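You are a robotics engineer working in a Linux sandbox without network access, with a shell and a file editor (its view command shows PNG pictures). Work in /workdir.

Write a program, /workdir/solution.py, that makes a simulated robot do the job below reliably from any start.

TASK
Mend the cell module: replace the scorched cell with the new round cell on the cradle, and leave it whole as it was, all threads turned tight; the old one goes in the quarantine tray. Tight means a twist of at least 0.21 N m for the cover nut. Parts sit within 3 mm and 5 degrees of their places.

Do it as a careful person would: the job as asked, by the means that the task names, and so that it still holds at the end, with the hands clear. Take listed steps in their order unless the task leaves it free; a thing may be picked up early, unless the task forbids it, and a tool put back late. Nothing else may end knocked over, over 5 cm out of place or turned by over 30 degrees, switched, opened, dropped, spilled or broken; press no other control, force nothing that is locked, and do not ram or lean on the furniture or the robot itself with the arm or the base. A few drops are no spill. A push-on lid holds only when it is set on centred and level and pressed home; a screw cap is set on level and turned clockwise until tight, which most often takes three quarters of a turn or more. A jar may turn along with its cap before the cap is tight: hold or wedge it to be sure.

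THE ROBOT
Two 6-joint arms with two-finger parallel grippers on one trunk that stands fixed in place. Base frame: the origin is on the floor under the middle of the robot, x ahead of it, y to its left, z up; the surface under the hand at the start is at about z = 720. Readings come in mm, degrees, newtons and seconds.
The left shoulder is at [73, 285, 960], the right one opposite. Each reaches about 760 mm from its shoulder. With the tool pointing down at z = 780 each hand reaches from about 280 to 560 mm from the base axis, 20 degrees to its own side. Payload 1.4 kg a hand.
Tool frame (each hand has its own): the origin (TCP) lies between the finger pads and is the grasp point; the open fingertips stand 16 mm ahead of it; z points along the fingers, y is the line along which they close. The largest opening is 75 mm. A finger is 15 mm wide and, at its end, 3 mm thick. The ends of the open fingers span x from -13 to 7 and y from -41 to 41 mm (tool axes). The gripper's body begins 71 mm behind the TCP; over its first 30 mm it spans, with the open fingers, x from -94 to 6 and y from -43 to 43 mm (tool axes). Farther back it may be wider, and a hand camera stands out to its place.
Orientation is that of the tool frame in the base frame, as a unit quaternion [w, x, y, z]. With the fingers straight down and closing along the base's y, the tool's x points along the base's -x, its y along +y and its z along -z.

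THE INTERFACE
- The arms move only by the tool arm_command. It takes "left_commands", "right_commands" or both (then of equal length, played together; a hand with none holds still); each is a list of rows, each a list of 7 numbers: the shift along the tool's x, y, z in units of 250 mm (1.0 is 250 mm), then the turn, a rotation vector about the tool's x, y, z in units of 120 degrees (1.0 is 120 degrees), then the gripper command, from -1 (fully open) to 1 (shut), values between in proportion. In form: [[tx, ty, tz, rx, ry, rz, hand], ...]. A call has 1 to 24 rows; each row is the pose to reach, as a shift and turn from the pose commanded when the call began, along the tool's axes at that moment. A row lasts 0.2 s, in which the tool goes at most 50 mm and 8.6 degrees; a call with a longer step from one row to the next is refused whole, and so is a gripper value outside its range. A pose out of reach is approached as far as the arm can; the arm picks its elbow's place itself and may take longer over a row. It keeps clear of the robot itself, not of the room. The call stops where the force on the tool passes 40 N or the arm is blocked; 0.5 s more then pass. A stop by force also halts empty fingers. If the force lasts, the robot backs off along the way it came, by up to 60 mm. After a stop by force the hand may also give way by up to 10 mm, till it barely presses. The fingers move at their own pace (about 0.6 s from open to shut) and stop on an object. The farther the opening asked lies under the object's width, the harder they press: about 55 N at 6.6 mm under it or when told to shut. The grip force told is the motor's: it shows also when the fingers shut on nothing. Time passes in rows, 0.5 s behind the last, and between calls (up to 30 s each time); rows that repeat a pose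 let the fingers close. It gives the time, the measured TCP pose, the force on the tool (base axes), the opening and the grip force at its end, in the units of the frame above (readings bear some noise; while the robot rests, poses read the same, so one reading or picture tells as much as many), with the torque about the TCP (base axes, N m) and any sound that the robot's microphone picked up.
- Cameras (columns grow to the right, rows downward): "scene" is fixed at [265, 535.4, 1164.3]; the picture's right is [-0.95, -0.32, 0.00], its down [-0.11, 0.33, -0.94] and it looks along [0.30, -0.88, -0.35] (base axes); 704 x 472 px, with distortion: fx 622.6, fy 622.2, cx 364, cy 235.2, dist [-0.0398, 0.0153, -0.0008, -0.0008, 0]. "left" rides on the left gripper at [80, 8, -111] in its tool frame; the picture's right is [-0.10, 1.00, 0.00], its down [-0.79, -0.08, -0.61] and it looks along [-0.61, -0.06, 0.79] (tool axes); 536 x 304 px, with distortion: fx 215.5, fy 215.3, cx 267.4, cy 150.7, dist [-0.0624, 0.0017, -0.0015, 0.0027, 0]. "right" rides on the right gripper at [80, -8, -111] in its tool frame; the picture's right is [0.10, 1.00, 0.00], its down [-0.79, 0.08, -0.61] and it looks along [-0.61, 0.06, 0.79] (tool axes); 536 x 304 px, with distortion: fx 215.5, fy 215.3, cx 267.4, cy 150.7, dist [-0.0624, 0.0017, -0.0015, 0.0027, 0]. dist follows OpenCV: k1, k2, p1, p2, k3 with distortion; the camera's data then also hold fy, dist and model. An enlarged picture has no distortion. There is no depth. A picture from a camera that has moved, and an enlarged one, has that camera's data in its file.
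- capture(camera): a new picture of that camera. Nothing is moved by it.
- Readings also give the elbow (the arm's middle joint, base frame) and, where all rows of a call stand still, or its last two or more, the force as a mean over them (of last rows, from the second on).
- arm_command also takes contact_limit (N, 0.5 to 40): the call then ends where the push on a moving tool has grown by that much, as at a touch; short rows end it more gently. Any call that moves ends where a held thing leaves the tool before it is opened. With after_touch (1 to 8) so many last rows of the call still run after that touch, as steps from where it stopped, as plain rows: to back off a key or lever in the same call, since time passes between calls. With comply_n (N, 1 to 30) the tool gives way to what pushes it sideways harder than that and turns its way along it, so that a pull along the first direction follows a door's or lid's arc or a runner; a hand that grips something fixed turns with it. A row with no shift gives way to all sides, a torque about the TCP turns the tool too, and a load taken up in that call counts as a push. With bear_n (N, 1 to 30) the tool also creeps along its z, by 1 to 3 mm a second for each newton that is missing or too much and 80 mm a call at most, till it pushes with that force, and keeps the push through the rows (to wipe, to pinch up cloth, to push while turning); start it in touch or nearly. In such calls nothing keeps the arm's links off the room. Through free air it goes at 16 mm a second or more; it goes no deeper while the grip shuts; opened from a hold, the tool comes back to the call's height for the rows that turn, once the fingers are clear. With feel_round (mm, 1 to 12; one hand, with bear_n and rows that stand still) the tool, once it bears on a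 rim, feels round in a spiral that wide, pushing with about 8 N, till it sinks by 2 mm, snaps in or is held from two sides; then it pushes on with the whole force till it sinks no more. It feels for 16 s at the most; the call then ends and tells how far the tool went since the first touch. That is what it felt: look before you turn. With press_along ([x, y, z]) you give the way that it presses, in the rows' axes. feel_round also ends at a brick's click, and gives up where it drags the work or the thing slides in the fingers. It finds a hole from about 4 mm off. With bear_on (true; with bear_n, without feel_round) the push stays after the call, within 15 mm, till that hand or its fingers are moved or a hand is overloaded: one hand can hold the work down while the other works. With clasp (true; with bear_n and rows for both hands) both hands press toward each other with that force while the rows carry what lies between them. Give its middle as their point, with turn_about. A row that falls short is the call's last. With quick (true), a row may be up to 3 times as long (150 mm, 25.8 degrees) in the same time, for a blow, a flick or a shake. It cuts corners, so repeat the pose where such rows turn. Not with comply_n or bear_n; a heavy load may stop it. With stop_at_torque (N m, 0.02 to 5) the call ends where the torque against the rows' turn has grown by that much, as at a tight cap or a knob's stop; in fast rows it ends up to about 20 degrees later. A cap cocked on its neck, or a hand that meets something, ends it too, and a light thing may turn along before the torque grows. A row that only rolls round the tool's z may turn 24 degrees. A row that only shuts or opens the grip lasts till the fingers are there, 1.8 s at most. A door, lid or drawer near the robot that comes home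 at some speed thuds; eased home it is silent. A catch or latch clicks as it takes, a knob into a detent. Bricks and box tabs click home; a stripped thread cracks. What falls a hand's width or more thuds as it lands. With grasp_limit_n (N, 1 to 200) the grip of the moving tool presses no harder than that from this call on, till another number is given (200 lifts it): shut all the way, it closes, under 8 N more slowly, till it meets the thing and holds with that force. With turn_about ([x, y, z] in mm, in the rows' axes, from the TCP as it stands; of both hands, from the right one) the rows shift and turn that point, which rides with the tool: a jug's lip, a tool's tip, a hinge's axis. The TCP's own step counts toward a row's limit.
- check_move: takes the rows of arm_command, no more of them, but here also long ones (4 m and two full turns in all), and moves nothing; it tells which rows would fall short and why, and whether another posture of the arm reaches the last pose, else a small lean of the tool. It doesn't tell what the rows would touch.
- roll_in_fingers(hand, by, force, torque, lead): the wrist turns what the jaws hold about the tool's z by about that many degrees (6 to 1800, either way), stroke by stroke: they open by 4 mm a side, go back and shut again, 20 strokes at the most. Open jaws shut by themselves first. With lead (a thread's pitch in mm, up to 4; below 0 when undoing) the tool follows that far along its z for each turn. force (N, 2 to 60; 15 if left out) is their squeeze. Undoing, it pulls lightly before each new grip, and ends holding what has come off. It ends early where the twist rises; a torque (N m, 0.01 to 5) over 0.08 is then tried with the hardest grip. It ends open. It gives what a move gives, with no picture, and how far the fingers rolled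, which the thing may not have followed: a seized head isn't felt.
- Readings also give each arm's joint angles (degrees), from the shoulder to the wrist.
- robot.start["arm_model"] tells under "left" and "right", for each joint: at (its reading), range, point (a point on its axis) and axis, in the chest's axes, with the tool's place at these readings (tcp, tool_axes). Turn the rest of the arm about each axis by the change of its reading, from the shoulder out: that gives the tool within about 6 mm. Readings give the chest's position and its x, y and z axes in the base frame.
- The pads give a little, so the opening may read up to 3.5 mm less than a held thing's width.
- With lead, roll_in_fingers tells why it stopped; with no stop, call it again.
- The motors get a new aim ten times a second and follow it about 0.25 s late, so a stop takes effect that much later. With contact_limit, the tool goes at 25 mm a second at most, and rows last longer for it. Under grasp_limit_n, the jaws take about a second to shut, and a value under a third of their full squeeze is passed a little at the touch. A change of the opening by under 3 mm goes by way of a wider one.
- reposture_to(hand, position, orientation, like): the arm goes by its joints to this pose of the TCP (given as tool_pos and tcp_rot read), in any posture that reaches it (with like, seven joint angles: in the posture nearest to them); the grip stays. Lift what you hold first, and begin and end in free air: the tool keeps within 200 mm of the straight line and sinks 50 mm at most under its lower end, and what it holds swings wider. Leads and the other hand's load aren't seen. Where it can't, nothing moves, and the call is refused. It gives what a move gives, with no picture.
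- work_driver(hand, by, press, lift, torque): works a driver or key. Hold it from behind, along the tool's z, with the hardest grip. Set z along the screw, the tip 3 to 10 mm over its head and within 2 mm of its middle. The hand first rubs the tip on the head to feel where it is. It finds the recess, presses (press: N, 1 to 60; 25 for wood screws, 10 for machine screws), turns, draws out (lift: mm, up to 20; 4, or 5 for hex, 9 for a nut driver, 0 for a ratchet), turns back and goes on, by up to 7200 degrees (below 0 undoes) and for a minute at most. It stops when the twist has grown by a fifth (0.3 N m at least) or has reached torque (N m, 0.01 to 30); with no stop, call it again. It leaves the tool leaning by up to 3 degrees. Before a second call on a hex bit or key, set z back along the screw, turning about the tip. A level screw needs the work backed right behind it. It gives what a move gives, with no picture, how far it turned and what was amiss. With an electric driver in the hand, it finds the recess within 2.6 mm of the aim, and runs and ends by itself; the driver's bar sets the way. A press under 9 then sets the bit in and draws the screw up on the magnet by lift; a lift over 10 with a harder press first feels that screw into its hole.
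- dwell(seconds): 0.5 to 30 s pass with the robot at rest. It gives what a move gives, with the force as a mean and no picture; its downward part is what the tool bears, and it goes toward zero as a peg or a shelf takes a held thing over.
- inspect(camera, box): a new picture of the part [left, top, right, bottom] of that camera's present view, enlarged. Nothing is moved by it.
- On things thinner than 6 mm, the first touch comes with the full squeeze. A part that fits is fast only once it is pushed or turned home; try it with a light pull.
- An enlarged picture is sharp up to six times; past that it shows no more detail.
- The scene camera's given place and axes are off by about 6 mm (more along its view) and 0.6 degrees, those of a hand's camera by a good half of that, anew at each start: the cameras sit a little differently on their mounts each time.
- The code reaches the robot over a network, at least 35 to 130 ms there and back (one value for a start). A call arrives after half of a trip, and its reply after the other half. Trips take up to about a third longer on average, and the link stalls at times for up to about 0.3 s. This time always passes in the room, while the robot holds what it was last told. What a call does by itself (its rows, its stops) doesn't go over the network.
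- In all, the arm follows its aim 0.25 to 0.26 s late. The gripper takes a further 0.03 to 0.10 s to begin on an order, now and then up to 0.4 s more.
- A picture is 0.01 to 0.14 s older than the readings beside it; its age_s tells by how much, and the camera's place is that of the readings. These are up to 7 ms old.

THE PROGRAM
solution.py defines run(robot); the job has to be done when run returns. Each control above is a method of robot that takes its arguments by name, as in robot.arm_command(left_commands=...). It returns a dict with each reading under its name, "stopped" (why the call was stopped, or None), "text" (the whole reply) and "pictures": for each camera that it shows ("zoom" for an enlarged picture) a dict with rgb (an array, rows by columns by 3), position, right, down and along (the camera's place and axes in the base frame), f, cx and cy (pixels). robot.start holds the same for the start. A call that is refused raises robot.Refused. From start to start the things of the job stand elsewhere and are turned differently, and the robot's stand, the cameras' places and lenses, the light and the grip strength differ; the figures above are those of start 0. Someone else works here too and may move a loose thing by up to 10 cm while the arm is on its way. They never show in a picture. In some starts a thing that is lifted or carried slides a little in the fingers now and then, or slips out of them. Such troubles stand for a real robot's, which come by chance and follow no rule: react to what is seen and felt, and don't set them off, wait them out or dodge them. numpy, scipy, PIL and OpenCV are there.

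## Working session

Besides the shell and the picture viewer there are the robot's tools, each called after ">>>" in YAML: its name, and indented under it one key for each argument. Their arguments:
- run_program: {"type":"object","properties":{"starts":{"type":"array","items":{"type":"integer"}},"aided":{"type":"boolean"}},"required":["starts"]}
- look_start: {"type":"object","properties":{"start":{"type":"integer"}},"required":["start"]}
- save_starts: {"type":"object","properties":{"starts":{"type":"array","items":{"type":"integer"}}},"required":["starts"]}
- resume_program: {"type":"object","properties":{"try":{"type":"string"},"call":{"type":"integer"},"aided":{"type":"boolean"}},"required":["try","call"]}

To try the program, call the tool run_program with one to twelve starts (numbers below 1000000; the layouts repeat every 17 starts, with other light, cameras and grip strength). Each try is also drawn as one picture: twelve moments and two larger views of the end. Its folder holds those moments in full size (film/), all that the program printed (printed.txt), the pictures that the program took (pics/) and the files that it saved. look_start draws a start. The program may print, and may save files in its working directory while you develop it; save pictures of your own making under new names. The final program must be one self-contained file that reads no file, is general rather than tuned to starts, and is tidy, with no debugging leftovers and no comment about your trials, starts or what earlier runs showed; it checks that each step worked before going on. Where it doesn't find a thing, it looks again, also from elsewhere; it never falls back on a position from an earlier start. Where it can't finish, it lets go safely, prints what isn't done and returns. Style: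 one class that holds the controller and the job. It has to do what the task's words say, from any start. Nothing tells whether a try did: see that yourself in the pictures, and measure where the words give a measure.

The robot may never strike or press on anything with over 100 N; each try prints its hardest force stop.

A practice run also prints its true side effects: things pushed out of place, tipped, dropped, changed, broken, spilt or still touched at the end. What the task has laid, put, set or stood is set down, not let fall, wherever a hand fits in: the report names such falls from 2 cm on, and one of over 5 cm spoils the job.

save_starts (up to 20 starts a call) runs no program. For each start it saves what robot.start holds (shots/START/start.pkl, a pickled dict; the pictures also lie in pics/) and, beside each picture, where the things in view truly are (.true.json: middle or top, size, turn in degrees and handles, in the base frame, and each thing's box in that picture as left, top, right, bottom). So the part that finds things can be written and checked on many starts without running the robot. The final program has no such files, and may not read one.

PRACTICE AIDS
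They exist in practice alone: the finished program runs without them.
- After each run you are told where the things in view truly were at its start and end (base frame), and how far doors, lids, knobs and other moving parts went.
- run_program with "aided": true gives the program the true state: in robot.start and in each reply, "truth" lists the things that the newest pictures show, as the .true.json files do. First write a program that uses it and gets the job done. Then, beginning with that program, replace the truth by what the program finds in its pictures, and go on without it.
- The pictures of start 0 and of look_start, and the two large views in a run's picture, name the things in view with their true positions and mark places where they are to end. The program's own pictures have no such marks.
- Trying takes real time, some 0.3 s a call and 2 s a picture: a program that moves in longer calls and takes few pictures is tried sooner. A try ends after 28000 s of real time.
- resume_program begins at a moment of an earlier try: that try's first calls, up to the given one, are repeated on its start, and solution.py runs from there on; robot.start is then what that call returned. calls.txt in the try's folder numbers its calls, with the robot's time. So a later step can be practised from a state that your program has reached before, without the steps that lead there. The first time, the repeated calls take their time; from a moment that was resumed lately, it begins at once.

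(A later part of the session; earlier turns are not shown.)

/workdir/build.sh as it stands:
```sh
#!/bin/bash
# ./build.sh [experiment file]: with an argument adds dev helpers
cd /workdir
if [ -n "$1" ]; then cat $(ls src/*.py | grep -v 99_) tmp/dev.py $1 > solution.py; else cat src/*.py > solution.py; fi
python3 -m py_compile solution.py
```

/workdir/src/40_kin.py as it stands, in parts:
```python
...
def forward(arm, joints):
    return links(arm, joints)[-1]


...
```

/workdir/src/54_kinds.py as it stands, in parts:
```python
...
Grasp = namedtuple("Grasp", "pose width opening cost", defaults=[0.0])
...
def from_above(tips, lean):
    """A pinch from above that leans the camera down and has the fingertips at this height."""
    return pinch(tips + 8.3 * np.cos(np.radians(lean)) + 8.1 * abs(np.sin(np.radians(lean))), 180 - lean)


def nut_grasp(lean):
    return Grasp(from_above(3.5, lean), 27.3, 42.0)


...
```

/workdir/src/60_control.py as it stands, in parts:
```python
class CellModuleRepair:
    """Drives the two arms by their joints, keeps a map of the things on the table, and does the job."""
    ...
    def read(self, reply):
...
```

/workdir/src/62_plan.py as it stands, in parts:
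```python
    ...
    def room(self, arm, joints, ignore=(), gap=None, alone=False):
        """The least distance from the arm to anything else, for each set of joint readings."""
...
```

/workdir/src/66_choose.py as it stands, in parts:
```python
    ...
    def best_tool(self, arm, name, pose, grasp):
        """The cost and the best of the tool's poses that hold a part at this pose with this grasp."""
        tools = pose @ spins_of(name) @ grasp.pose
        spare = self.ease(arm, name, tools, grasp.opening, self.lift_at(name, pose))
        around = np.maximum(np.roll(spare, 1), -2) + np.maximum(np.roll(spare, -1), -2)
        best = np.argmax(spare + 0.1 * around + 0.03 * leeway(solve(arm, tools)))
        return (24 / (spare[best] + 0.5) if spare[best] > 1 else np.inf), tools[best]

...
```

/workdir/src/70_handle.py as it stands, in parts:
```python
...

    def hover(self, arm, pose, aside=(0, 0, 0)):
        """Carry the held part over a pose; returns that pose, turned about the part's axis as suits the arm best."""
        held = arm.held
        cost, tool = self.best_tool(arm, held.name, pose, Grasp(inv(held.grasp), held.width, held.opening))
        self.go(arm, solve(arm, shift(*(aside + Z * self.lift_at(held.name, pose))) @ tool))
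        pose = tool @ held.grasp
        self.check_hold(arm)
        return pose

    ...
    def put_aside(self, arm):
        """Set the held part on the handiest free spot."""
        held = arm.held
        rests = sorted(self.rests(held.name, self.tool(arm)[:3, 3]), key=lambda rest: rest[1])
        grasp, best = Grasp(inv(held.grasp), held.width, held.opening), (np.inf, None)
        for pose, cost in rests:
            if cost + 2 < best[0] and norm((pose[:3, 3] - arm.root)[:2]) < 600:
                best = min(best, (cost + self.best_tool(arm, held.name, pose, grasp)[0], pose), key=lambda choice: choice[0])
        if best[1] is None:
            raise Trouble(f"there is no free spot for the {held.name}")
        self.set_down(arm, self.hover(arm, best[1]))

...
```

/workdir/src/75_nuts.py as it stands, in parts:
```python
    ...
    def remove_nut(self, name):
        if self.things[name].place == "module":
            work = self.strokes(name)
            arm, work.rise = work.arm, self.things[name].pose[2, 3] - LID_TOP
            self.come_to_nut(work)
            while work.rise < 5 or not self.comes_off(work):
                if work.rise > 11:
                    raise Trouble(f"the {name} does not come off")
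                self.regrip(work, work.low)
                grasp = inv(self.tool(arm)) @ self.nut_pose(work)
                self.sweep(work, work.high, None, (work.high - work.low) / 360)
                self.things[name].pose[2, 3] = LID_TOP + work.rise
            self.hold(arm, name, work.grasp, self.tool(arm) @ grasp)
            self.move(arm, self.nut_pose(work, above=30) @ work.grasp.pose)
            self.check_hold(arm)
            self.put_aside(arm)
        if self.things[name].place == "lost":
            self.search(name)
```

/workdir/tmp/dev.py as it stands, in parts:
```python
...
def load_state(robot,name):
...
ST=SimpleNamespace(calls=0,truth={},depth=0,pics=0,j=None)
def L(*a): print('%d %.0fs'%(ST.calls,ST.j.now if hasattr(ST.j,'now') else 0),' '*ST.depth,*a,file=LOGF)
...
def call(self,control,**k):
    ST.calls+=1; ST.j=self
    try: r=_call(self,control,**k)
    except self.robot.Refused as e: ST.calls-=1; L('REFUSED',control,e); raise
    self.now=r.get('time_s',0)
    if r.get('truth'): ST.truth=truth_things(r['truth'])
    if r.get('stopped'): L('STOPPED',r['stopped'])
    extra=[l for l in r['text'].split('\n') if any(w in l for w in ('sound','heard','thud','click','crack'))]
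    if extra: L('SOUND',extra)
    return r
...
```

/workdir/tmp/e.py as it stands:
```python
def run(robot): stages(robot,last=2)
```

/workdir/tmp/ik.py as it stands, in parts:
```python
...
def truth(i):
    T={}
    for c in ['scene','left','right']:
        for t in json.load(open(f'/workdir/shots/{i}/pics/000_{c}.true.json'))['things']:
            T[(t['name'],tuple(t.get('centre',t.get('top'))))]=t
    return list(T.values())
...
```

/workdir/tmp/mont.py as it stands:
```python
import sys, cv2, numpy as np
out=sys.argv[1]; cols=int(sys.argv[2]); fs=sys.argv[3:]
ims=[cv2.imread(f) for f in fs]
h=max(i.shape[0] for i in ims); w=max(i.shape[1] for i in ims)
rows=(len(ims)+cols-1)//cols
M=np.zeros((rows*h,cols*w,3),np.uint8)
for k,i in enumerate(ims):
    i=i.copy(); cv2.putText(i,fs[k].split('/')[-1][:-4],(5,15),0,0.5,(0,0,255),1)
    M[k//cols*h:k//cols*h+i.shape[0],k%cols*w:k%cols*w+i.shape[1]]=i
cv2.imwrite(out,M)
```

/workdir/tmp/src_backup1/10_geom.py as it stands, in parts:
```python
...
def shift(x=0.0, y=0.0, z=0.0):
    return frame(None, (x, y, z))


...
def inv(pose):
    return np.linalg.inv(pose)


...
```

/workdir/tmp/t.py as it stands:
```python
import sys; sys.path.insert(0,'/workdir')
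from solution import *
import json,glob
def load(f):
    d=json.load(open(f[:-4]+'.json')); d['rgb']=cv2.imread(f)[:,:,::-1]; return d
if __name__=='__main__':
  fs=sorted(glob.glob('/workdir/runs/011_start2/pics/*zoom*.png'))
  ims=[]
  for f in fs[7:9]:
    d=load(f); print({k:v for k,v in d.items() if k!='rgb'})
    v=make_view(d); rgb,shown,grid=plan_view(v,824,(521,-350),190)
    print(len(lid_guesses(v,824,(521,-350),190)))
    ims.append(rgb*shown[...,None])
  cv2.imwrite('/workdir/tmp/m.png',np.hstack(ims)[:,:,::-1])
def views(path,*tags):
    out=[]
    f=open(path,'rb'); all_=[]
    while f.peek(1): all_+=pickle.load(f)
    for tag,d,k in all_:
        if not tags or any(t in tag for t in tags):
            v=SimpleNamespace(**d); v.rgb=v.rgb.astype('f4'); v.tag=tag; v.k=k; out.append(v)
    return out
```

```bash
cd /workdir && grep -v "^  \|^Trace\|close" runs/023_start2/log.txt | tail -22 | cut -c1-200; tail -22 runs/023_start8/log.txt | head -9 | cut -c1-200; python3 tmp/mont.py tmp/m.png 2 runs/023_start2/v123_held.jpg runs/023_start8/v267_held.jpg runs/023_start8/v131_held.jpg runs/023_start8/v142_left_nut.jpg
```

```text
48 0s  ===== 1 taking the left nut off
48 0s  strokes left nut = work(R G(172 w27) -99..116 yaw 8 rise 0.0)  (0)
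51 0s  examine R module = <519.7 -342.5 719.6 h-100.3 z(0.00 -0.00)> [0.91 309] T[518.0, -346.0, 776.0] y-101.0 t0 (1)
54 100s  settle R = True err[ 0.6  0.7 -0.4] [ 0.6  0.  -0. ] (1)
60 113s  settle R = False err[-0.4 -0.1 -1. ] [1.  0.2 0. ] (3)
64 124s  settle R = True err[-0.3 -0.6 -1. ] [0.5 0.4 0.2] (1)
70 136s  settle R = False err[-0.  -1.1 -0.6] [ 0.4  0.6 -0.1] (3)
76 148s  settle R = False err[-0.5 -0.1 -2.8] [0.  0.4 0.1] (3)
82 160s  settle R = False err[-0.3  1.7 -3.5] [ 0.2  0.1 -0.1] (3)
88 173s  settle R = False err[-0.8 -2.  -2.2] [ 0.2  0.4 -0.1] (3)
94 185s  settle R = False err[ 0.6  0.2 -1.4] [0.3 0.  0.1] (3)
100 197s  settle R = False err[-1.5 -0.5 -3.5] [0.  0.9 0.2] (3)
105 205s  comes_off work(R G(172 w27) -99..116 yaw 116 rise 5.4) = False  (3)
109 212s  settle R = False err[0.4 0.7 0.8] [-0.  -0.1  0. ] (3)
113 219s  comes_off work(R G(172 w27) -99..116 yaw 116 rise 6.0) = False  (2)
117 226s  settle R = False err[-0.9  0.4 -3.6] [0.1 0.6 0.1] (3)
121 232s  comes_off work(R G(172 w27) -99..116 yaw 116 rise 6.6) = True  (2)
123 0s  check_hold R = True [0.89 39] mid[-1.5  0.1  4.7] ax[-0.12 -0.   -0.99] gap 26.9 model[ 537.2 -253.2  870.6] T[536.0, -255.0, 869.0] y98.0 t1 (1)
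123 0s  put_aside> R
123 0s  Traceback (most recent call last):
RuntimeError: there is no free spot for the left nut

261 510s  settle R = False err[-2.4 -2.3 -6.4] [-0.8  1.3  0.1] (3)
262 511s  close R right nut G(144 w27) = None gap 26.6 55 (1)
265 516s  comes_off work(R G(144 w27) -31..89 yaw 89 rise 6.3) = True  (2)
267 0s  check_hold R = True [0.98 42] mid[-6.2  0.5  5.2] ax[-0.57  0.   -0.82] gap 26.6 model[556.8 -19.1 882.9] T[547.0, -14.0, 862.0] y-6.0 t1 (1)
267 0s  put_aside> R
267 0s  Traceback (most recent call last):
  File "solution.py", line 1849, in stages
    try: step()
         ~~~~^^
```

View /workdir/tmp/m.png

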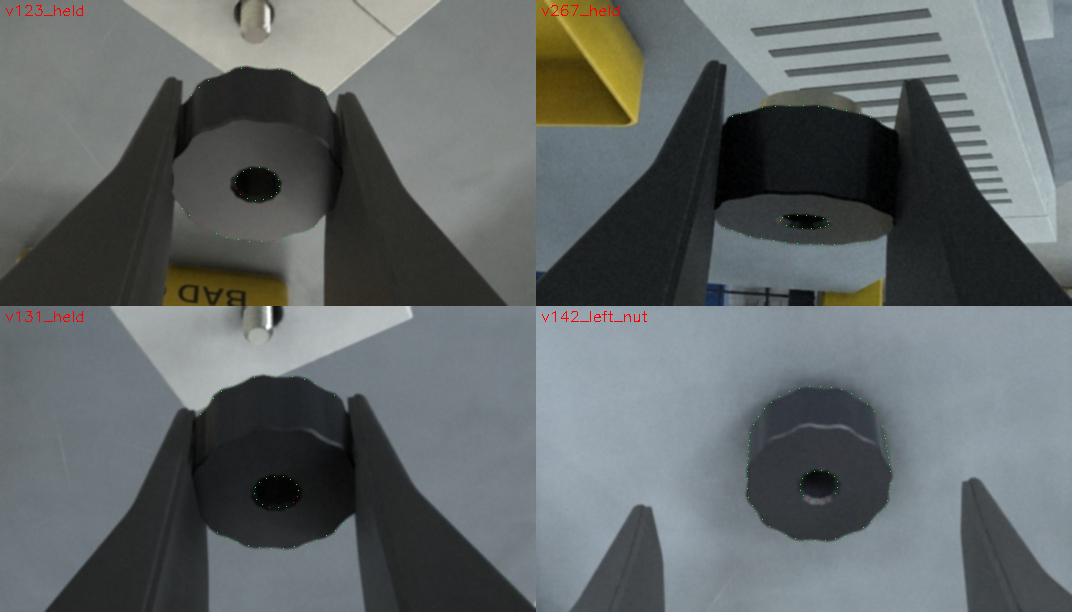

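```bash
cd /workdir && cat > solution.py <<'E'
def run(robot):
    def p(r): print(r.get('time_s'),r['right_tool_pos'],r['right_joint angles'],r['right_wrist_force'])
    p(robot.start); print([l for l in robot.start['text'].split('\n') if not l.startswith(('left','right','chest','truth'))])
    for k in range(4): p(robot.dwell(seconds=0.5))
E
sed -n 258,267p runs/023_start8/calls.txt
```

```text
258 507.0 s arm_command
259 508.1 s arm_command
260 509.1 s arm_command
261 510.1 s arm_command
262 511.4 s arm_command
263 513.8 s arm_command
264 514.9 s arm_command
265 515.9 s arm_command
266 517.0 s arm_command
267 517.1 s inspect
```

>>> resume_program:
  try: "023_start8"
  call: 266

```text
start 8: the program ran to its end; ended at 522 s after 4 calls; force stops 0; side effects: rw nut1 is still touched; picture: runs/024_start8/film.png
truly, at the start (base frame, mm): module base middle [517.0, 73.0, 776.0], turned -67.0 degrees; round cell middle [495.0, 124.0, 765.0], turned -67.0 degrees; round cell middle [525.0, 55.0, 765.0], turned -67.0 degrees; round cell middle [539.0, 21.0, 765.0], turned -67.0 degrees; round cell middle [670.0, -166.0, 741.0], turned 3.0 degrees; cell comb middle [517.0, 73.0, 798.0], turned -67.0 degrees; module cover middle [517.0, 73.0, 814.0], turned -67.0 degrees; cover nut middle [481.0, 159.0, 833.0], turned -67.0 degrees; cover nut middle [554.0, -14.0, 833.0], turned -67.0 degrees; scorched cell middle [510.0, 90.0, 765.0], turned -67.0 degrees; bin top [671.0, 211.0, 724.0], turned 101.0 degrees; cradle middle [670.0, -166.0, 726.0], turned -87.0 degrees
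truly, at the end (base frame, mm): module base middle [519.0, 73.0, 776.0], turned -66.0 degrees; round cell middle [496.0, 125.0, 765.0], turned -66.0 degrees; round cell middle [526.0, 56.0, 765.0], turned -66.0 degrees; round cell middle [541.0, 22.0, 765.0], turned -66.0 degrees; round cell middle [670.0, -166.0, 741.0], turned 3.0 degrees; cell comb middle [520.0, 72.0, 798.0], turned -67.0 degrees; module cover middle [519.0, 72.0, 814.0], turned -67.0 degrees; cover nut middle [449.0, 258.0, 729.0], turned 23.0 degrees; cover nut middle [548.0, -13.0, 875.0], turned -6.0 degrees; scorched cell middle [511.0, 90.0, 765.0], turned -66.0 degrees; bin top [671.0, 211.0, 724.0], turned 101.0 degrees; cradle middle [670.0, -166.0, 726.0], turned -87.0 degrees; quarantine tray middle [671.0, 211.0, 737.0], turned 101.0 degrees; leaflet middle [862.0, 91.0, 853.0], turned -85.0 degrees
517.0 [558.3, -16.1, 889.4] [23.6, 66.9, 0.0, 24.9, 67.7, 56.3, -59.2] [-12.6, -4.0, -1.0]
['time_s: 517.0']
518.1 [551.0, -18.9, 884.5] [23.6, 68.5, 0.0, 22.4, 71.1, 56.0, -59.7] [-7.4, -3.9, -0.2]
519.2 [551.0, -18.9, 884.6] [23.6, 68.5, 0.0, 22.4, 71.1, 56.0, -59.7] [-8.2, -3.7, -0.5]
520.4 [551.1, -18.9, 884.6] [23.6, 68.5, 0.0, 22.4, 71.1, 56.0, -59.7] [-8.8, -4.4, -0.3]
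521.5 [551.1, -18.9, 884.6] [23.6, 68.5, 0.0, 22.3, 71.1, 56.0, -59.7] [-8.2, -2.6, -0.2]
```

```bash
cd /workdir && python3 - <<'E'
def sub(path,a,b,cnt=1):
    s=open(path).read(); assert a in s,(path,a); open(path,'w').write(s.replace(a,b,cnt))
sub('src/54_kinds.py','from_above(3.5, lean)','from_above(5.5, lean)')
sub('src/75_nuts.py','above=30','above=20')
sub('src/70_handle.py','''        cost, tool = self.best_tool(arm, held.name, pose, Grasp(inv(held.grasp), held.width, held.opening))
''','''        tool = self.tool_for(arm, pose)[1]
''')
sub('src/70_handle.py','''    def hover(self''','''    def tool_for(self, arm, pose):
        """The cost and the best pose of the tool that sets the held part down at a pose; it may sit a little deep."""
        held = arm.held
        cost, tool = self.best_tool(arm, held.name, shift(z=4) @ pose, Grasp(inv(held.grasp), held.width, held.opening))
        return cost, shift(z=-4) @ tool

    def hover(self''')
sub('src/70_handle.py','''        grasp, best = Grasp(inv(held.grasp), held.width, held.opening), (np.inf, None)
''','''        best = (np.inf, None)
''')
sub('src/70_handle.py','self.best_tool(arm, held.name, pose, grasp)[0], pose)','self.tool_for(arm, pose)[0], pose)')
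sub('tmp/dev.py',"self.now=r.get('time_s',0)","self.now=r.get('time_s',getattr(self,'now',0))")
E
cat >> tmp/dev.py <<'E'
_send=CellModuleRepair.send
def send(self,arm,aims,opening=None,**k):
    d=dict(arm=arm.name,before=arm.joints.copy(),aim0=arm.aim.copy(),aims=np.array(aims),held=arm.held and arm.held.name,gap=arm.gap,k=k,by=[f.name for f in traceback.extract_stack()[-6:-1] if f.name!='g'],lag=arm.lag.copy())
    r=_send(self,arm,aims,opening,**k); d.update(after=arm.joints.copy(),call=ST.calls,F=arm.force,M=arm.moment,gap1=arm.gap,t=self.now)
    with open('sends.pkl','ab') as f: pickle.dump(d,f)
    return r
CellModuleRepair.send=send
E
echo 'def run(robot): stages(robot)' > tmp/e.py; ./build.sh tmp/e.py
```

```text
(no output)
```

>>> run_program:
  starts: [2,8,0,14]
  aided: true

```text
start 2: the program ran to its end; ended at 407 s after 208 calls; force stops 0; side effects: none; picture: runs/025_start2/film.png
truly, at the start (base frame, mm): module base middle [518.0, -346.0, 776.0], turned -101.0 degrees; round cell middle [529.0, -291.0, 765.0], turned -101.0 degrees; round cell middle [515.0, -365.0, 765.0], turned -101.0 degrees; round cell middle [508.0, -401.0, 765.0], turned -101.0 degrees; round cell middle [675.0, -348.0, 741.0], turned 23.0 degrees; cell comb middle [518.0, -346.0, 798.0], turned -101.0 degrees; module cover middle [518.0, -346.0, 814.0], turned -101.0 degrees; cover nut middle [536.0, -254.0, 833.0], turned -101.0 degrees; cover nut middle [501.0, -439.0, 833.0], turned -101.0 degrees; scorched cell middle [522.0, -328.0, 765.0], turned -101.0 degrees; bin top [458.0, -9.0, 724.0], turned 20.0 degrees; quarantine tray middle [458.0, -9.0, 737.0], turned 20.0 degrees
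truly, at the end (base frame, mm): module base middle [516.0, -346.0, 776.0], turned -101.0 degrees; round cell middle [527.0, -291.0, 765.0], turned -101.0 degrees; round cell middle [513.0, -365.0, 765.0], turned -101.0 degrees; round cell middle [506.0, -402.0, 765.0], turned -101.0 degrees; round cell middle [675.0, -348.0, 741.0], turned 23.0 degrees; cell comb middle [516.0, -346.0, 798.0], turned -101.0 degrees; module cover middle [516.0, -346.0, 814.0], turned -101.0 degrees; cover nut middle [425.0, -203.0, 729.0], turned 17.0 degrees; cover nut middle [559.0, -379.0, 731.0], turned -150.0 degrees; scorched cell middle [520.0, -328.0, 765.0], turned -101.0 degrees; bin top [458.0, -9.0, 724.0], turned 20.0 degrees; cradle middle [675.0, -348.0, 726.0], turned -67.0 degrees; quarantine tray middle [458.0, -9.0, 737.0], turned 20.0 degrees
FAILED stage 2 from call 132 at 208 RuntimeError('the fingers missed the right nut')

start 8: the program ran to its end; ended at 334 s after 145 calls; force stops 0; side effects: none; picture: runs/025_start8/film.png
truly, at the start (base frame, mm): module base middle [517.0, 73.0, 776.0], turned -67.0 degrees; round cell middle [495.0, 124.0, 765.0], turned -67.0 degrees; round cell middle [525.0, 55.0, 765.0], turned -67.0 degrees; round cell middle [539.0, 21.0, 765.0], turned -67.0 degrees; round cell middle [670.0, -166.0, 741.0], turned 3.0 degrees; cell comb middle [517.0, 73.0, 798.0], turned -67.0 degrees; module cover middle [517.0, 73.0, 814.0], turned -67.0 degrees; cover nut middle [481.0, 159.0, 833.0], turned -67.0 degrees; cover nut middle [554.0, -14.0, 833.0], turned -67.0 degrees; scorched cell middle [510.0, 90.0, 765.0], turned -67.0 degrees; bin top [671.0, 211.0, 724.0], turned 101.0 degrees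; cradle middle [670.0, -166.0, 726.0], turned -87.0 degrees
truly, at the end (base frame, mm): module base middle [518.0, 74.0, 776.0], turned -67.0 degrees; round cell middle [496.0, 126.0, 765.0], turned -67.0 degrees; round cell middle [525.0, 57.0, 765.0], turned -67.0 degrees; round cell middle [540.0, 22.0, 765.0], turned -67.0 degrees; round cell middle [670.0, -166.0, 741.0], turned 3.0 degrees; cell comb middle [518.0, 74.0, 799.0], turned -67.0 degrees; module cover middle [518.0, 74.0, 815.0], turned -67.0 degrees; cover nut middle [493.0, 176.0, 834.0], turned 71.0 degrees; cover nut middle [555.0, -13.0, 833.0], turned -67.0 degrees; scorched cell middle [511.0, 91.0, 765.0], turned -67.0 degrees; bin top [671.0, 211.0, 724.0], turned 101.0 degrees; quarantine tray middle [671.0, 211.0, 737.0], turned 101.0 degrees; leaflet middle [862.0, 91.0, 853.0], turned -85.0 degrees; cradle middle [670.0, -166.0, 726.0], turned -87.0 degrees
FAILED stage 1 from call 59 at 145 RuntimeError('the fingers missed the left nut')

start 0: the program ran to its end; ended at 312 s after 147 calls; force stops 0; side effects: none; picture: runs/025_start0/film.png
truly, at the start (base frame, mm): module base middle [480.0, -216.0, 776.0], turned -123.0 degrees; round cell middle [511.0, -168.0, 765.0], turned -123.0 degrees; round cell middle [470.0, -231.0, 765.0], turned -123.0 degrees; round cell middle [450.0, -263.0, 765.0], turned -123.0 degrees; round cell middle [631.0, -333.0, 741.0], turned 16.0 degrees; cell comb middle [480.0, -216.0, 798.0], turned -123.0 degrees; module cover middle [480.0, -216.0, 814.0], turned -123.0 degrees; cover nut middle [531.0, -137.0, 833.0], turned -123.0 degrees; cover nut middle [429.0, -295.0, 833.0], turned -123.0 degrees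; scorched cell middle [490.0, -200.0, 765.0], turned -123.0 degrees; bin top [590.0, -23.0, 724.0], turned -162.0 degrees; quarantine tray middle [590.0, -23.0, 737.0], turned -162.0 degrees; cradle middle [631.0, -333.0, 726.0], turned -74.0 degrees
truly, at the end (base frame, mm): module base middle [537.0, -245.0, 776.0], turned -79.0 degrees; round cell middle [525.0, -191.0, 765.0], turned -79.0 degrees; round cell middle [540.0, -264.0, 765.0], turned -79.0 degrees; round cell middle [548.0, -301.0, 765.0], turned -79.0 degrees; round cell middle [631.0, -333.0, 741.0], turned 16.0 degrees; cell comb middle [536.0, -246.0, 799.0], turned -78.0 degrees; module cover middle [536.0, -246.0, 815.0], turned -78.0 degrees; cover nut middle [427.0, -65.0, 729.0], turned -22.0 degrees; cover nut middle [555.0, -338.0, 833.0], turned -78.0 degrees; scorched cell middle [533.0, -227.0, 765.0], turned -78.0 degrees; bin top [590.0, -23.0, 724.0], turned -162.0 degrees; cradle middle [631.0, -333.0, 726.0], turned -74.0 degrees; quarantine tray middle [590.0, -23.0, 737.0], turned -162.0 degrees; leaflet middle [835.0, -116.0, 853.0], turned -85.0 degrees
FAILED stage 2 from call 144 at 147 RuntimeError('the module has been moved')

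start 14: the program ran to its end; ended at 319 s after 142 calls; force stops 0; side effects: none; picture: runs/025_start14/film.png
truly, at the start (base frame, mm): module base middle [462.0, -28.0, 776.0], turned -94.0 degrees; round cell middle [466.0, 28.0, 765.0], turned -94.0 degrees; round cell middle [460.0, -46.0, 765.0], turned -94.0 degrees; round cell middle [457.0, -84.0, 765.0], turned -94.0 degrees; round cell middle [672.0, 64.0, 741.0], turned 48.0 degrees; cell comb middle [462.0, -28.0, 798.0], turned -94.0 degrees; module cover middle [462.0, -28.0, 814.0], turned -94.0 degrees; cover nut middle [469.0, 66.0, 833.0], turned -94.0 degrees; cover nut middle [455.0, -121.0, 833.0], turned -94.0 degrees; scorched cell middle [463.0, -9.0, 765.0], turned -94.0 degrees; bin top [356.0, 238.0, 724.0], turned -60.0 degrees; quarantine tray middle [356.0, 238.0, 737.0], turned -60.0 degrees; leaflet middle [564.0, 331.0, 853.0], turned -45.0 degrees
truly, at the end (base frame, mm): module base middle [458.0, -28.0, 776.0], turned -88.0 degrees; round cell middle [456.0, 28.0, 765.0], turned -88.0 degrees; round cell middle [459.0, -47.0, 765.0], turned -89.0 degrees; round cell middle [461.0, -84.0, 765.0], turned -87.0 degrees; round cell middle [672.0, 64.0, 741.0], turned 48.0 degrees; cell comb middle [459.0, -28.0, 799.0], turned -88.0 degrees; module cover middle [459.0, -28.0, 815.0], turned -88.0 degrees; cover nut middle [501.0, 40.0, 736.0], turned -132.0 degrees; cover nut middle [462.0, -122.0, 833.0], turned -87.0 degrees; scorched cell middle [458.0, -9.0, 765.0], turned -89.0 degrees; bin top [356.0, 238.0, 724.0], turned -60.0 degrees; quarantine tray middle [356.0, 238.0, 737.0], turned -60.0 degrees; cradle middle [672.0, 64.0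, 726.0], turned -42.0 degrees; leaflet middle [564.0, 331.0, 853.0], turned -45.0 degrees
FAILED stage 1 from call 61 at 142 RuntimeError('the fingers missed the left nut')
```

```bash
cd /workdir && for s in 0 2 8 14; do echo "--- $s"; grep -v "^  \|^Trace\|close\|^$" runs/025_start$s/log.txt | tail -$([ $s = 0 ] && echo 24 || echo 10) | cut -c1-170; done
```

```text
--- 0
96 225s  settle R = False err[ 0.   0.1 -1.4] [ 0.2 -0.2  0.1] (3)
101 235s  settle R = True err[-0.8  0.3  0.4] [-0.4  0.4  0.3] (2)
107 247s  settle R = False err[5.4 2.3 7.4] [ 0.1 -1.2  0.3] (3)
113 258s  settle R = False err[-3.2 -0.4 -3.7] [-0.3  1.2  0.2] (3)
117 264s  comes_off work(R G(172 w27) -88..127 yaw 127 rise 5.4) = False  (2)
119 270s  settle R = True err[ 0.9  0.5 -1.1] [-0.4 -0.2  0.4] (1)
123 276s  comes_off work(R G(172 w27) -88..127 yaw 127 rise 6.0) = False  (2)
127 283s  settle R = False err[-2.1 -1.2 -3. ] [-0.1  0.6 -0. ] (3)
131 289s  comes_off work(R G(172 w27) -88..127 yaw 127 rise 6.6) = True  (2)
133 290s  check_hold R = True [0.93 40] mid[1.3 0.4 7.3] ax[-0.11 -0.02 -0.99] gap 26.6 model[ 532.2 -155.1  860.9] T[533.0, -139.0, 860.0] y45.0 t1 (1)
133 290s  put_aside> R
133 290s   hover> R <425.0 -75.0 720.0 h0.0 z(0.00 0.00)>
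135 296s    check_hold R = True [0.98 42] mid[0.9 0.4 8.1] ax[-0.09 -0.02 -1.  ] gap 26.6 model[425.2 -75.4 760.4] T[423.0, -64.0, 758.0] y-22.0 t2 (1)
135 296s   hover = <425.0 -75.0 720.0 h60.0 z(0.00 -0.00)>  (2)
135 296s   set_down> R <425.0 -75.0 720.0 h60.0 z(0.00 -0.00)>
136 297s    settle R = True err[ 0.1 -2.5  2.2] [ 0.1 -0.4 -0.1] (0)
139 301s    lower R = 0.4 err[3.6 0.  0.4] F[-1.8 -1.   7.6] (3)
139 301s    release> R
144 307s    examine R left nut = <428.5 -76.8 723.3 h0.0 z(-0.00 0.00)> [0.96 67] T[427.0, -65.0, 729.0] y-22.0 t0 (1)
144 307s  ===== 2 taking the right nut off
144 307s  strokes right nut = work(R G(172 w27) -106..109 yaw 2 rise 0.0)  (0)
147 312s  examine R module = <534.9 -262.4 720.2 h-80.3 z(-0.01 -0.00)> [0.93 357] T[537.0, -245.0, 776.0] y-79.0 t0 (1)
147 312s  Traceback (most recent call last):
RuntimeError: the module has been moved
--- 2
183 365s  settle R = False err[-0.4 -0.4  0.1] [ 0.4 -0.4  0.1] (3)
187 371s  comes_off work(R G(172 w27) -122..93 yaw 93 rise 5.4) = False  (2)
191 378s  settle R = False err[-0.6  1.2 -1.5] [ 0.3 -0.1  0.1] (3)
195 385s  comes_off work(R G(172 w27) -122..93 yaw 93 rise 6.0) = False  (2)
199 392s  settle R = False err[-0.2 -1.5  0.6] [ 0.3 -0.4 -0. ] (3)
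203 398s  comes_off work(R G(172 w27) -122..93 yaw 93 rise 6.6) = False  (2)
207 405s  settle R = False err[-2.4  0.  -4.3] [0.4 0.3 0.3] (3)
208 406s  SOUND ['heard: thud']
208 406s  Traceback (most recent call last):
RuntimeError: the fingers missed the right nut
--- 8
117 285s  comes_off work(L G(172 w27) -125..90 yaw 90 rise 5.4) = False  (2)
120 291s  settle L = True err[ 1.3  0.1 -1.1] [ 0.3 -0.1  0.3] (2)
124 298s  comes_off work(L G(172 w27) -125..90 yaw 90 rise 6.0) = False  (2)
128 305s  settle L = False err[-0.7  1.  -1.8] [0.2 0.2 0.1] (3)
133 312s  comes_off work(L G(172 w27) -125..90 yaw 90 rise 6.6) = False  (3)
135 318s  settle L = True err[ 0.3  1.4 -0.7] [0.5 0.  0.4] (1)
140 326s  comes_off work(L G(172 w27) -125..90 yaw 90 rise 7.2) = False  (3)
144 333s  settle L = False err[-0.6  1.3 -1.1] [-0.  -0.7 -0.2] (3)
145 334s  Traceback (most recent call last):
RuntimeError: the fingers missed the left nut
--- 14
120 280s  settle L = False err[ 0.2 -0.2 -0.3] [ 0.1  0.2 -0.1] (3)
124 287s  comes_off work(L G(172 w27) -135..80 yaw 80 rise 6.0) = False  (2)
127 293s  settle L = True err[ 0.6  0.4 -0.8] [0.1 0.  0.7] (2)
132 301s  comes_off work(L G(172 w27) -135..80 yaw 80 rise 6.6) = False  (3)
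134 306s  settle L = True err[-0.   0.8 -1.2] [0.3 0.4 0.5] (1)
139 313s  comes_off work(L G(172 w27) -135..80 yaw 80 rise 7.2) = False  (3)
140 317s  SOUND ['heard: thud']
141 318s  settle L = True err[ 0.7 -0.2  0.5] [0.1 0.3 0.8] (1)
142 319s  Traceback (most recent call last):
RuntimeError: the fingers missed the left nut
```

```bash
cd /workdir/tmp && cat >> t.py <<'E'
def sends(run):
    f=open(f'/workdir/runs/{run}/sends.pkl','rb'); out=[]
    while f.peek(1): out.append(SimpleNamespace(**pickle.load(f)))
    return out
E
cat > t8.py <<'E'
from t import *
j=load_state(None,'/workdir/runs/025_start0/s2.pkl'); arm=j.arms[1]
for d in sends('025_start0'):
    if d.call>=133:
        r=j.room(arm,d.aims,['left nut'],42); T=forward(arm,d.aims)
        print(d.call,d.by[-2:],len(d.aims),T[0,:3,3].round(),T[-1,:3,3].round(),r.min().round(1),d.F)
E
python3 t8.py; ls ../runs/025_start0/film; cat ../runs/025_start0/printed.txt | tail
```

```text
134 ['travel', 'follow'] 19 [ 525. -138.  882.] [426. -55. 763.] 26.1 [-7.8 -6.6  1.7]
136 ['slide', 'follow'] 5 [428. -62. 758.] [426. -58. 739.] 2.2 [-8.1 -4.9  2.7]
137 ['slide', 'follow'] 3 [420. -65. 733.] [424. -56. 732.] -3.8 [-8.1 -6.9  1.9]
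138 ['slide', 'follow'] 2 [420. -64. 727.] [421. -59. 726.] -9.9 [-4.2 -2.5  3.1]
139 ['slide', 'follow'] 4 [419. -68. 725.] [415. -63. 719.] -17.2 [-1.8 -1.   7.6]
140 ['set_down', 'release'] 2 [424. -60. 738.] [424. -60. 738.] 1.9 [-2.4 -1.7  0.7]
141 ['release', 'grip'] 1 [424. -60. 738.] [424. -60. 738.] 1.9 [-1.5 -0.7 -0.1]
142 ['slide', 'follow'] 4 [423. -66. 749.] [422. -67. 760.] 13.0 [ 6.5  4.7 -3.3]
143 ['slide', 'follow'] 8 [425. -61. 764.] [430. -60. 791.] 27.7 [-0.2 -0.1 -3.8]
145 ['come_to_nut', 'grip'] 1 [430. -60. 791.] [430. -60. 791.] 54.4 [ 1.9  1.5 -3.3]
146 ['travel', 'follow'] 18 [419. -66. 791.] [ 434. -297.  877.] 19.2 [-8.1  0.8 -1.1]
00_0s.png
01_23s.png
02_36s.png
03_63s.png
04_84s.png
05_115s.png
06_135s.png
07_168s.png
08_201s.png
09_236s.png
10_269s.png
11_312s.png
FAILED stage 2 from call 144 at 147 RuntimeError('the module has been moved')
```

View /workdir/runs/025_start0/film.png

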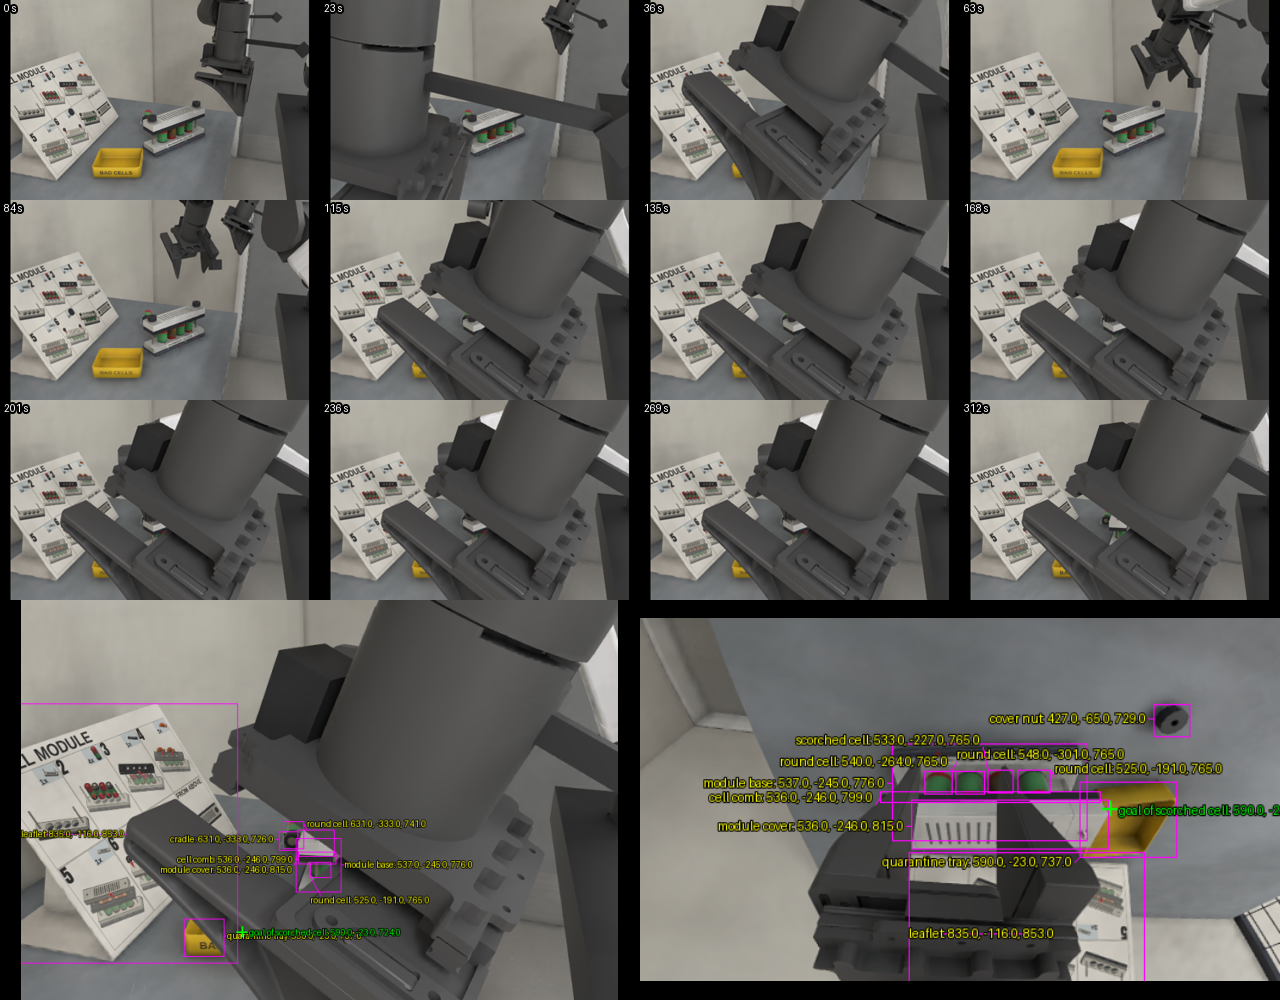

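```bash
cd /workdir/tmp && grep -v "^  \|^Trace\|^$" ../runs/025_start0/log.txt | sed -n '/===== 1/,/comes_off/p' | cut -c1-150; cat > t8.py <<'E'
from t import *
for run in ('025_start0','025_start14'):
  print(run); n=0
  for d in sends(run):
    if 'sweep' in d.by and d.gap<30 and d.gap1<30:
        n+=1; print(d.call,'lag',(d.aims[-1]-d.after).round(1),'F',d.F,'M',d.M)
        if n>8: break
E
python3 t8.py; grep -n "time_s\|pictures" ../runs/025_start0/printed.txt | head -3; ls ../runs/025_start0/pics | sed -n 60,66p
```

```text
62 147s  ===== 1 taking the left nut off
62 147s  strokes left nut = work(R G(172 w27) -88..127 yaw 20 rise 0.0)  (0)
65 163s  examine R module = <478.3 -228.1 719.5 h-124.5 z(0.00 -0.00)> [0.88 151] T[480.0, -216.0, 776.0] y-123.0 t0 (1)
70 172s  settle R = False err[-2.5  0.3 -2.9] [-0.   0.8  0.2] (3)
71 173s  close R left nut G(172 w27) = None gap 25.9 55 (1)
74 181s  settle R = True err[ 1.4 -0.2  0.4] [0.4 0.1 0.3] (1)
75 182s  close R left nut G(172 w27) = None gap 25.9 55 (1)
80 192s  settle R = False err[0.8 2.1 2.9] [ 0.1 -0.2  0.1] (3)
81 194s  close R left nut G(172 w27) = None gap 25.9 55 (1)
86 204s  settle R = False err[0.  0.4 1.6] [-0.1  0.2  0.3] (3)
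87 205s  close R left nut G(172 w27) = None gap 26.3 55 (1)
90 213s  settle R = True err[ 0.8  0.7 -1. ] [-0.   0.   0.3] (1)
91 215s  close R left nut G(172 w27) = None gap 26.3 55 (1)
96 225s  settle R = False err[ 0.   0.1 -1.4] [ 0.2 -0.2  0.1] (3)
97 226s  close R left nut G(172 w27) = None gap 26.3 55 (1)
101 235s  settle R = True err[-0.8  0.3  0.4] [-0.4  0.4  0.3] (2)
102 236s  close R left nut G(172 w27) = None gap 26.3 55 (1)
107 247s  settle R = False err[5.4 2.3 7.4] [ 0.1 -1.2  0.3] (3)
108 248s  close R left nut G(172 w27) = None gap 26.3 55 (1)
113 258s  settle R = False err[-3.2 -0.4 -3.7] [-0.3  1.2  0.2] (3)
114 259s  close R left nut G(172 w27) = None gap 26.6 55 (1)
117 264s  comes_off work(R G(172 w27) -88..127 yaw 127 rise 5.4) = False  (2)
025_start0
72 lag [ 0.1 -1.6  0.9  1.4  0.5 -3.3] F [11.1  3.6  0.2] M [ 0.41 -0.66 -0.12]
76 lag [-0.1 -1.4  1.2  0.8  0.5 -3.3] F [ 7.3  2.6 -0.6] M [ 0.44 -0.55 -0.1 ]
82 lag [ 0.  -1.   0.7  1.1  0.6 -3.2] F [10.9  2.2  1.1] M [ 0.45 -0.26 -0.08]
88 lag [ 0.  -1.   0.6  1.1  0.8 -3. ] F [11.3  3.7  1.7] M [ 0.38 -0.1  -0.08]
92 lag [ 0.  -1.2  0.4  1.4  0.4 -3.2] F [12.2  3.4  0.4] M [ 0.42 -0.37 -0.11]
98 lag [ 0.  -1.5  1.3  0.8  0.6 -3.1] F [11.7  3.7  1.1] M [ 0.55 -0.53 -0.11]
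103 lag [ 0.  -1.5  1.2  0.8  0.7 -3.2] F [ 7.3  2.9 -0.3] M [ 0.48 -0.6  -0.09]
109 lag [ 0.1 -0.6  1.1  0.6  0.5 -3. ] F [10.6  3.3  2.7] M [ 0.16  0.13 -0.09]
115 lag [ 0.  -1.5  0.4  1.4  0.8 -2.9] F [ 8.8  1.7 -0.2] M [ 0.48 -0.64 -0.12]
025_start14
72 lag [-0.2 -1.4  1.4  0.5 -1.   1.9] F [ 8.6 -6.   2.6] M [ 0.4   0.21 -0.04]
78 lag [-0.  -1.7  1.1  0.9 -1.   2.9] F [ 9.3 -6.3  0. ] M [ 0.38  0.16 -0.07]
82 lag [-0.1 -1.5  0.9  0.9 -0.9  3. ] F [ 9.9 -5.4  0.2] M [ 0.29  0.16 -0.08]
86 lag [-0.  -1.8  1.4  0.7 -0.9  2.9] F [ 8.4 -5.7 -0.4] M [ 0.35  0.15 -0.06]
91 lag [-0.1 -1.4  0.9  0.9 -1.1  3.1] F [11.  -7.   1.2] M [ 0.31  0.26 -0.08]
96 lag [-0.2 -1.5  0.9  1.  -1.1  3. ] F [ 7.4 -5.  -0.1] M [ 0.33  0.12 -0.07]
102 lag [-0.  -1.6  0.7  1.  -0.6  1.8] F [10.5 -6.4  0. ] M [ 0.15  0.21 -0.06]
108 lag [-0.1 -1.8  1.1  0.5 -0.9  1.7] F [ 8.9 -5.   0.6] M [ 0.16  0.22 -0.07]
114 lag [-0.  -2.   1.4  0.7 -0.7  3.1] F [10.8 -6.3  0.3] M [ 0.11  0.28 -0.09]
054_zoom.png
057_zoom.json
057_zoom.png
061_zoom.json
061_zoom.png
065_zoom.json
065_zoom.png
```

```bash
cd /workdir && python3 - <<'E'
def sub(path,a,b,cnt=1):
    s=open(path).read(); assert a in s,(path,a); open(path,'w').write(s.replace(a,b,cnt))
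sub('tmp/dev.py',"    if r.get('stopped'): L(","""    for n in ('module base','quarantine tray','cradle','leaflet'):
        for t in ST.truth.get(n,[]):
            v=np.r_[t['centre'],t['yaw'],t['tilt']]; old=ST.__dict__.setdefault('was',{}).setdefault(n,v)
            if np.abs(v-old).max()>2.5: L('MOVED',n,old,'->',v); ST.was[n]=v
    if r.get('stopped'): L(""")
E
python3 tmp/mont.py tmp/m.png 2 runs/025_start0/v065_module.jpg runs/025_start0/v133_held.jpg runs/025_start0/v135_held.jpg runs/025_start0/v147_module.jpg; ls runs/025_start0/pics | tail -12 | tr '\n' ' '
```

```text
079_zoom.json 079_zoom.png 083_zoom.json 083_zoom.png 161_zoom.json 161_zoom.png 163_zoom.json 163_zoom.png 173_zoom.json 173_zoom.png 176_zoom.json 176_zoom.png 
```

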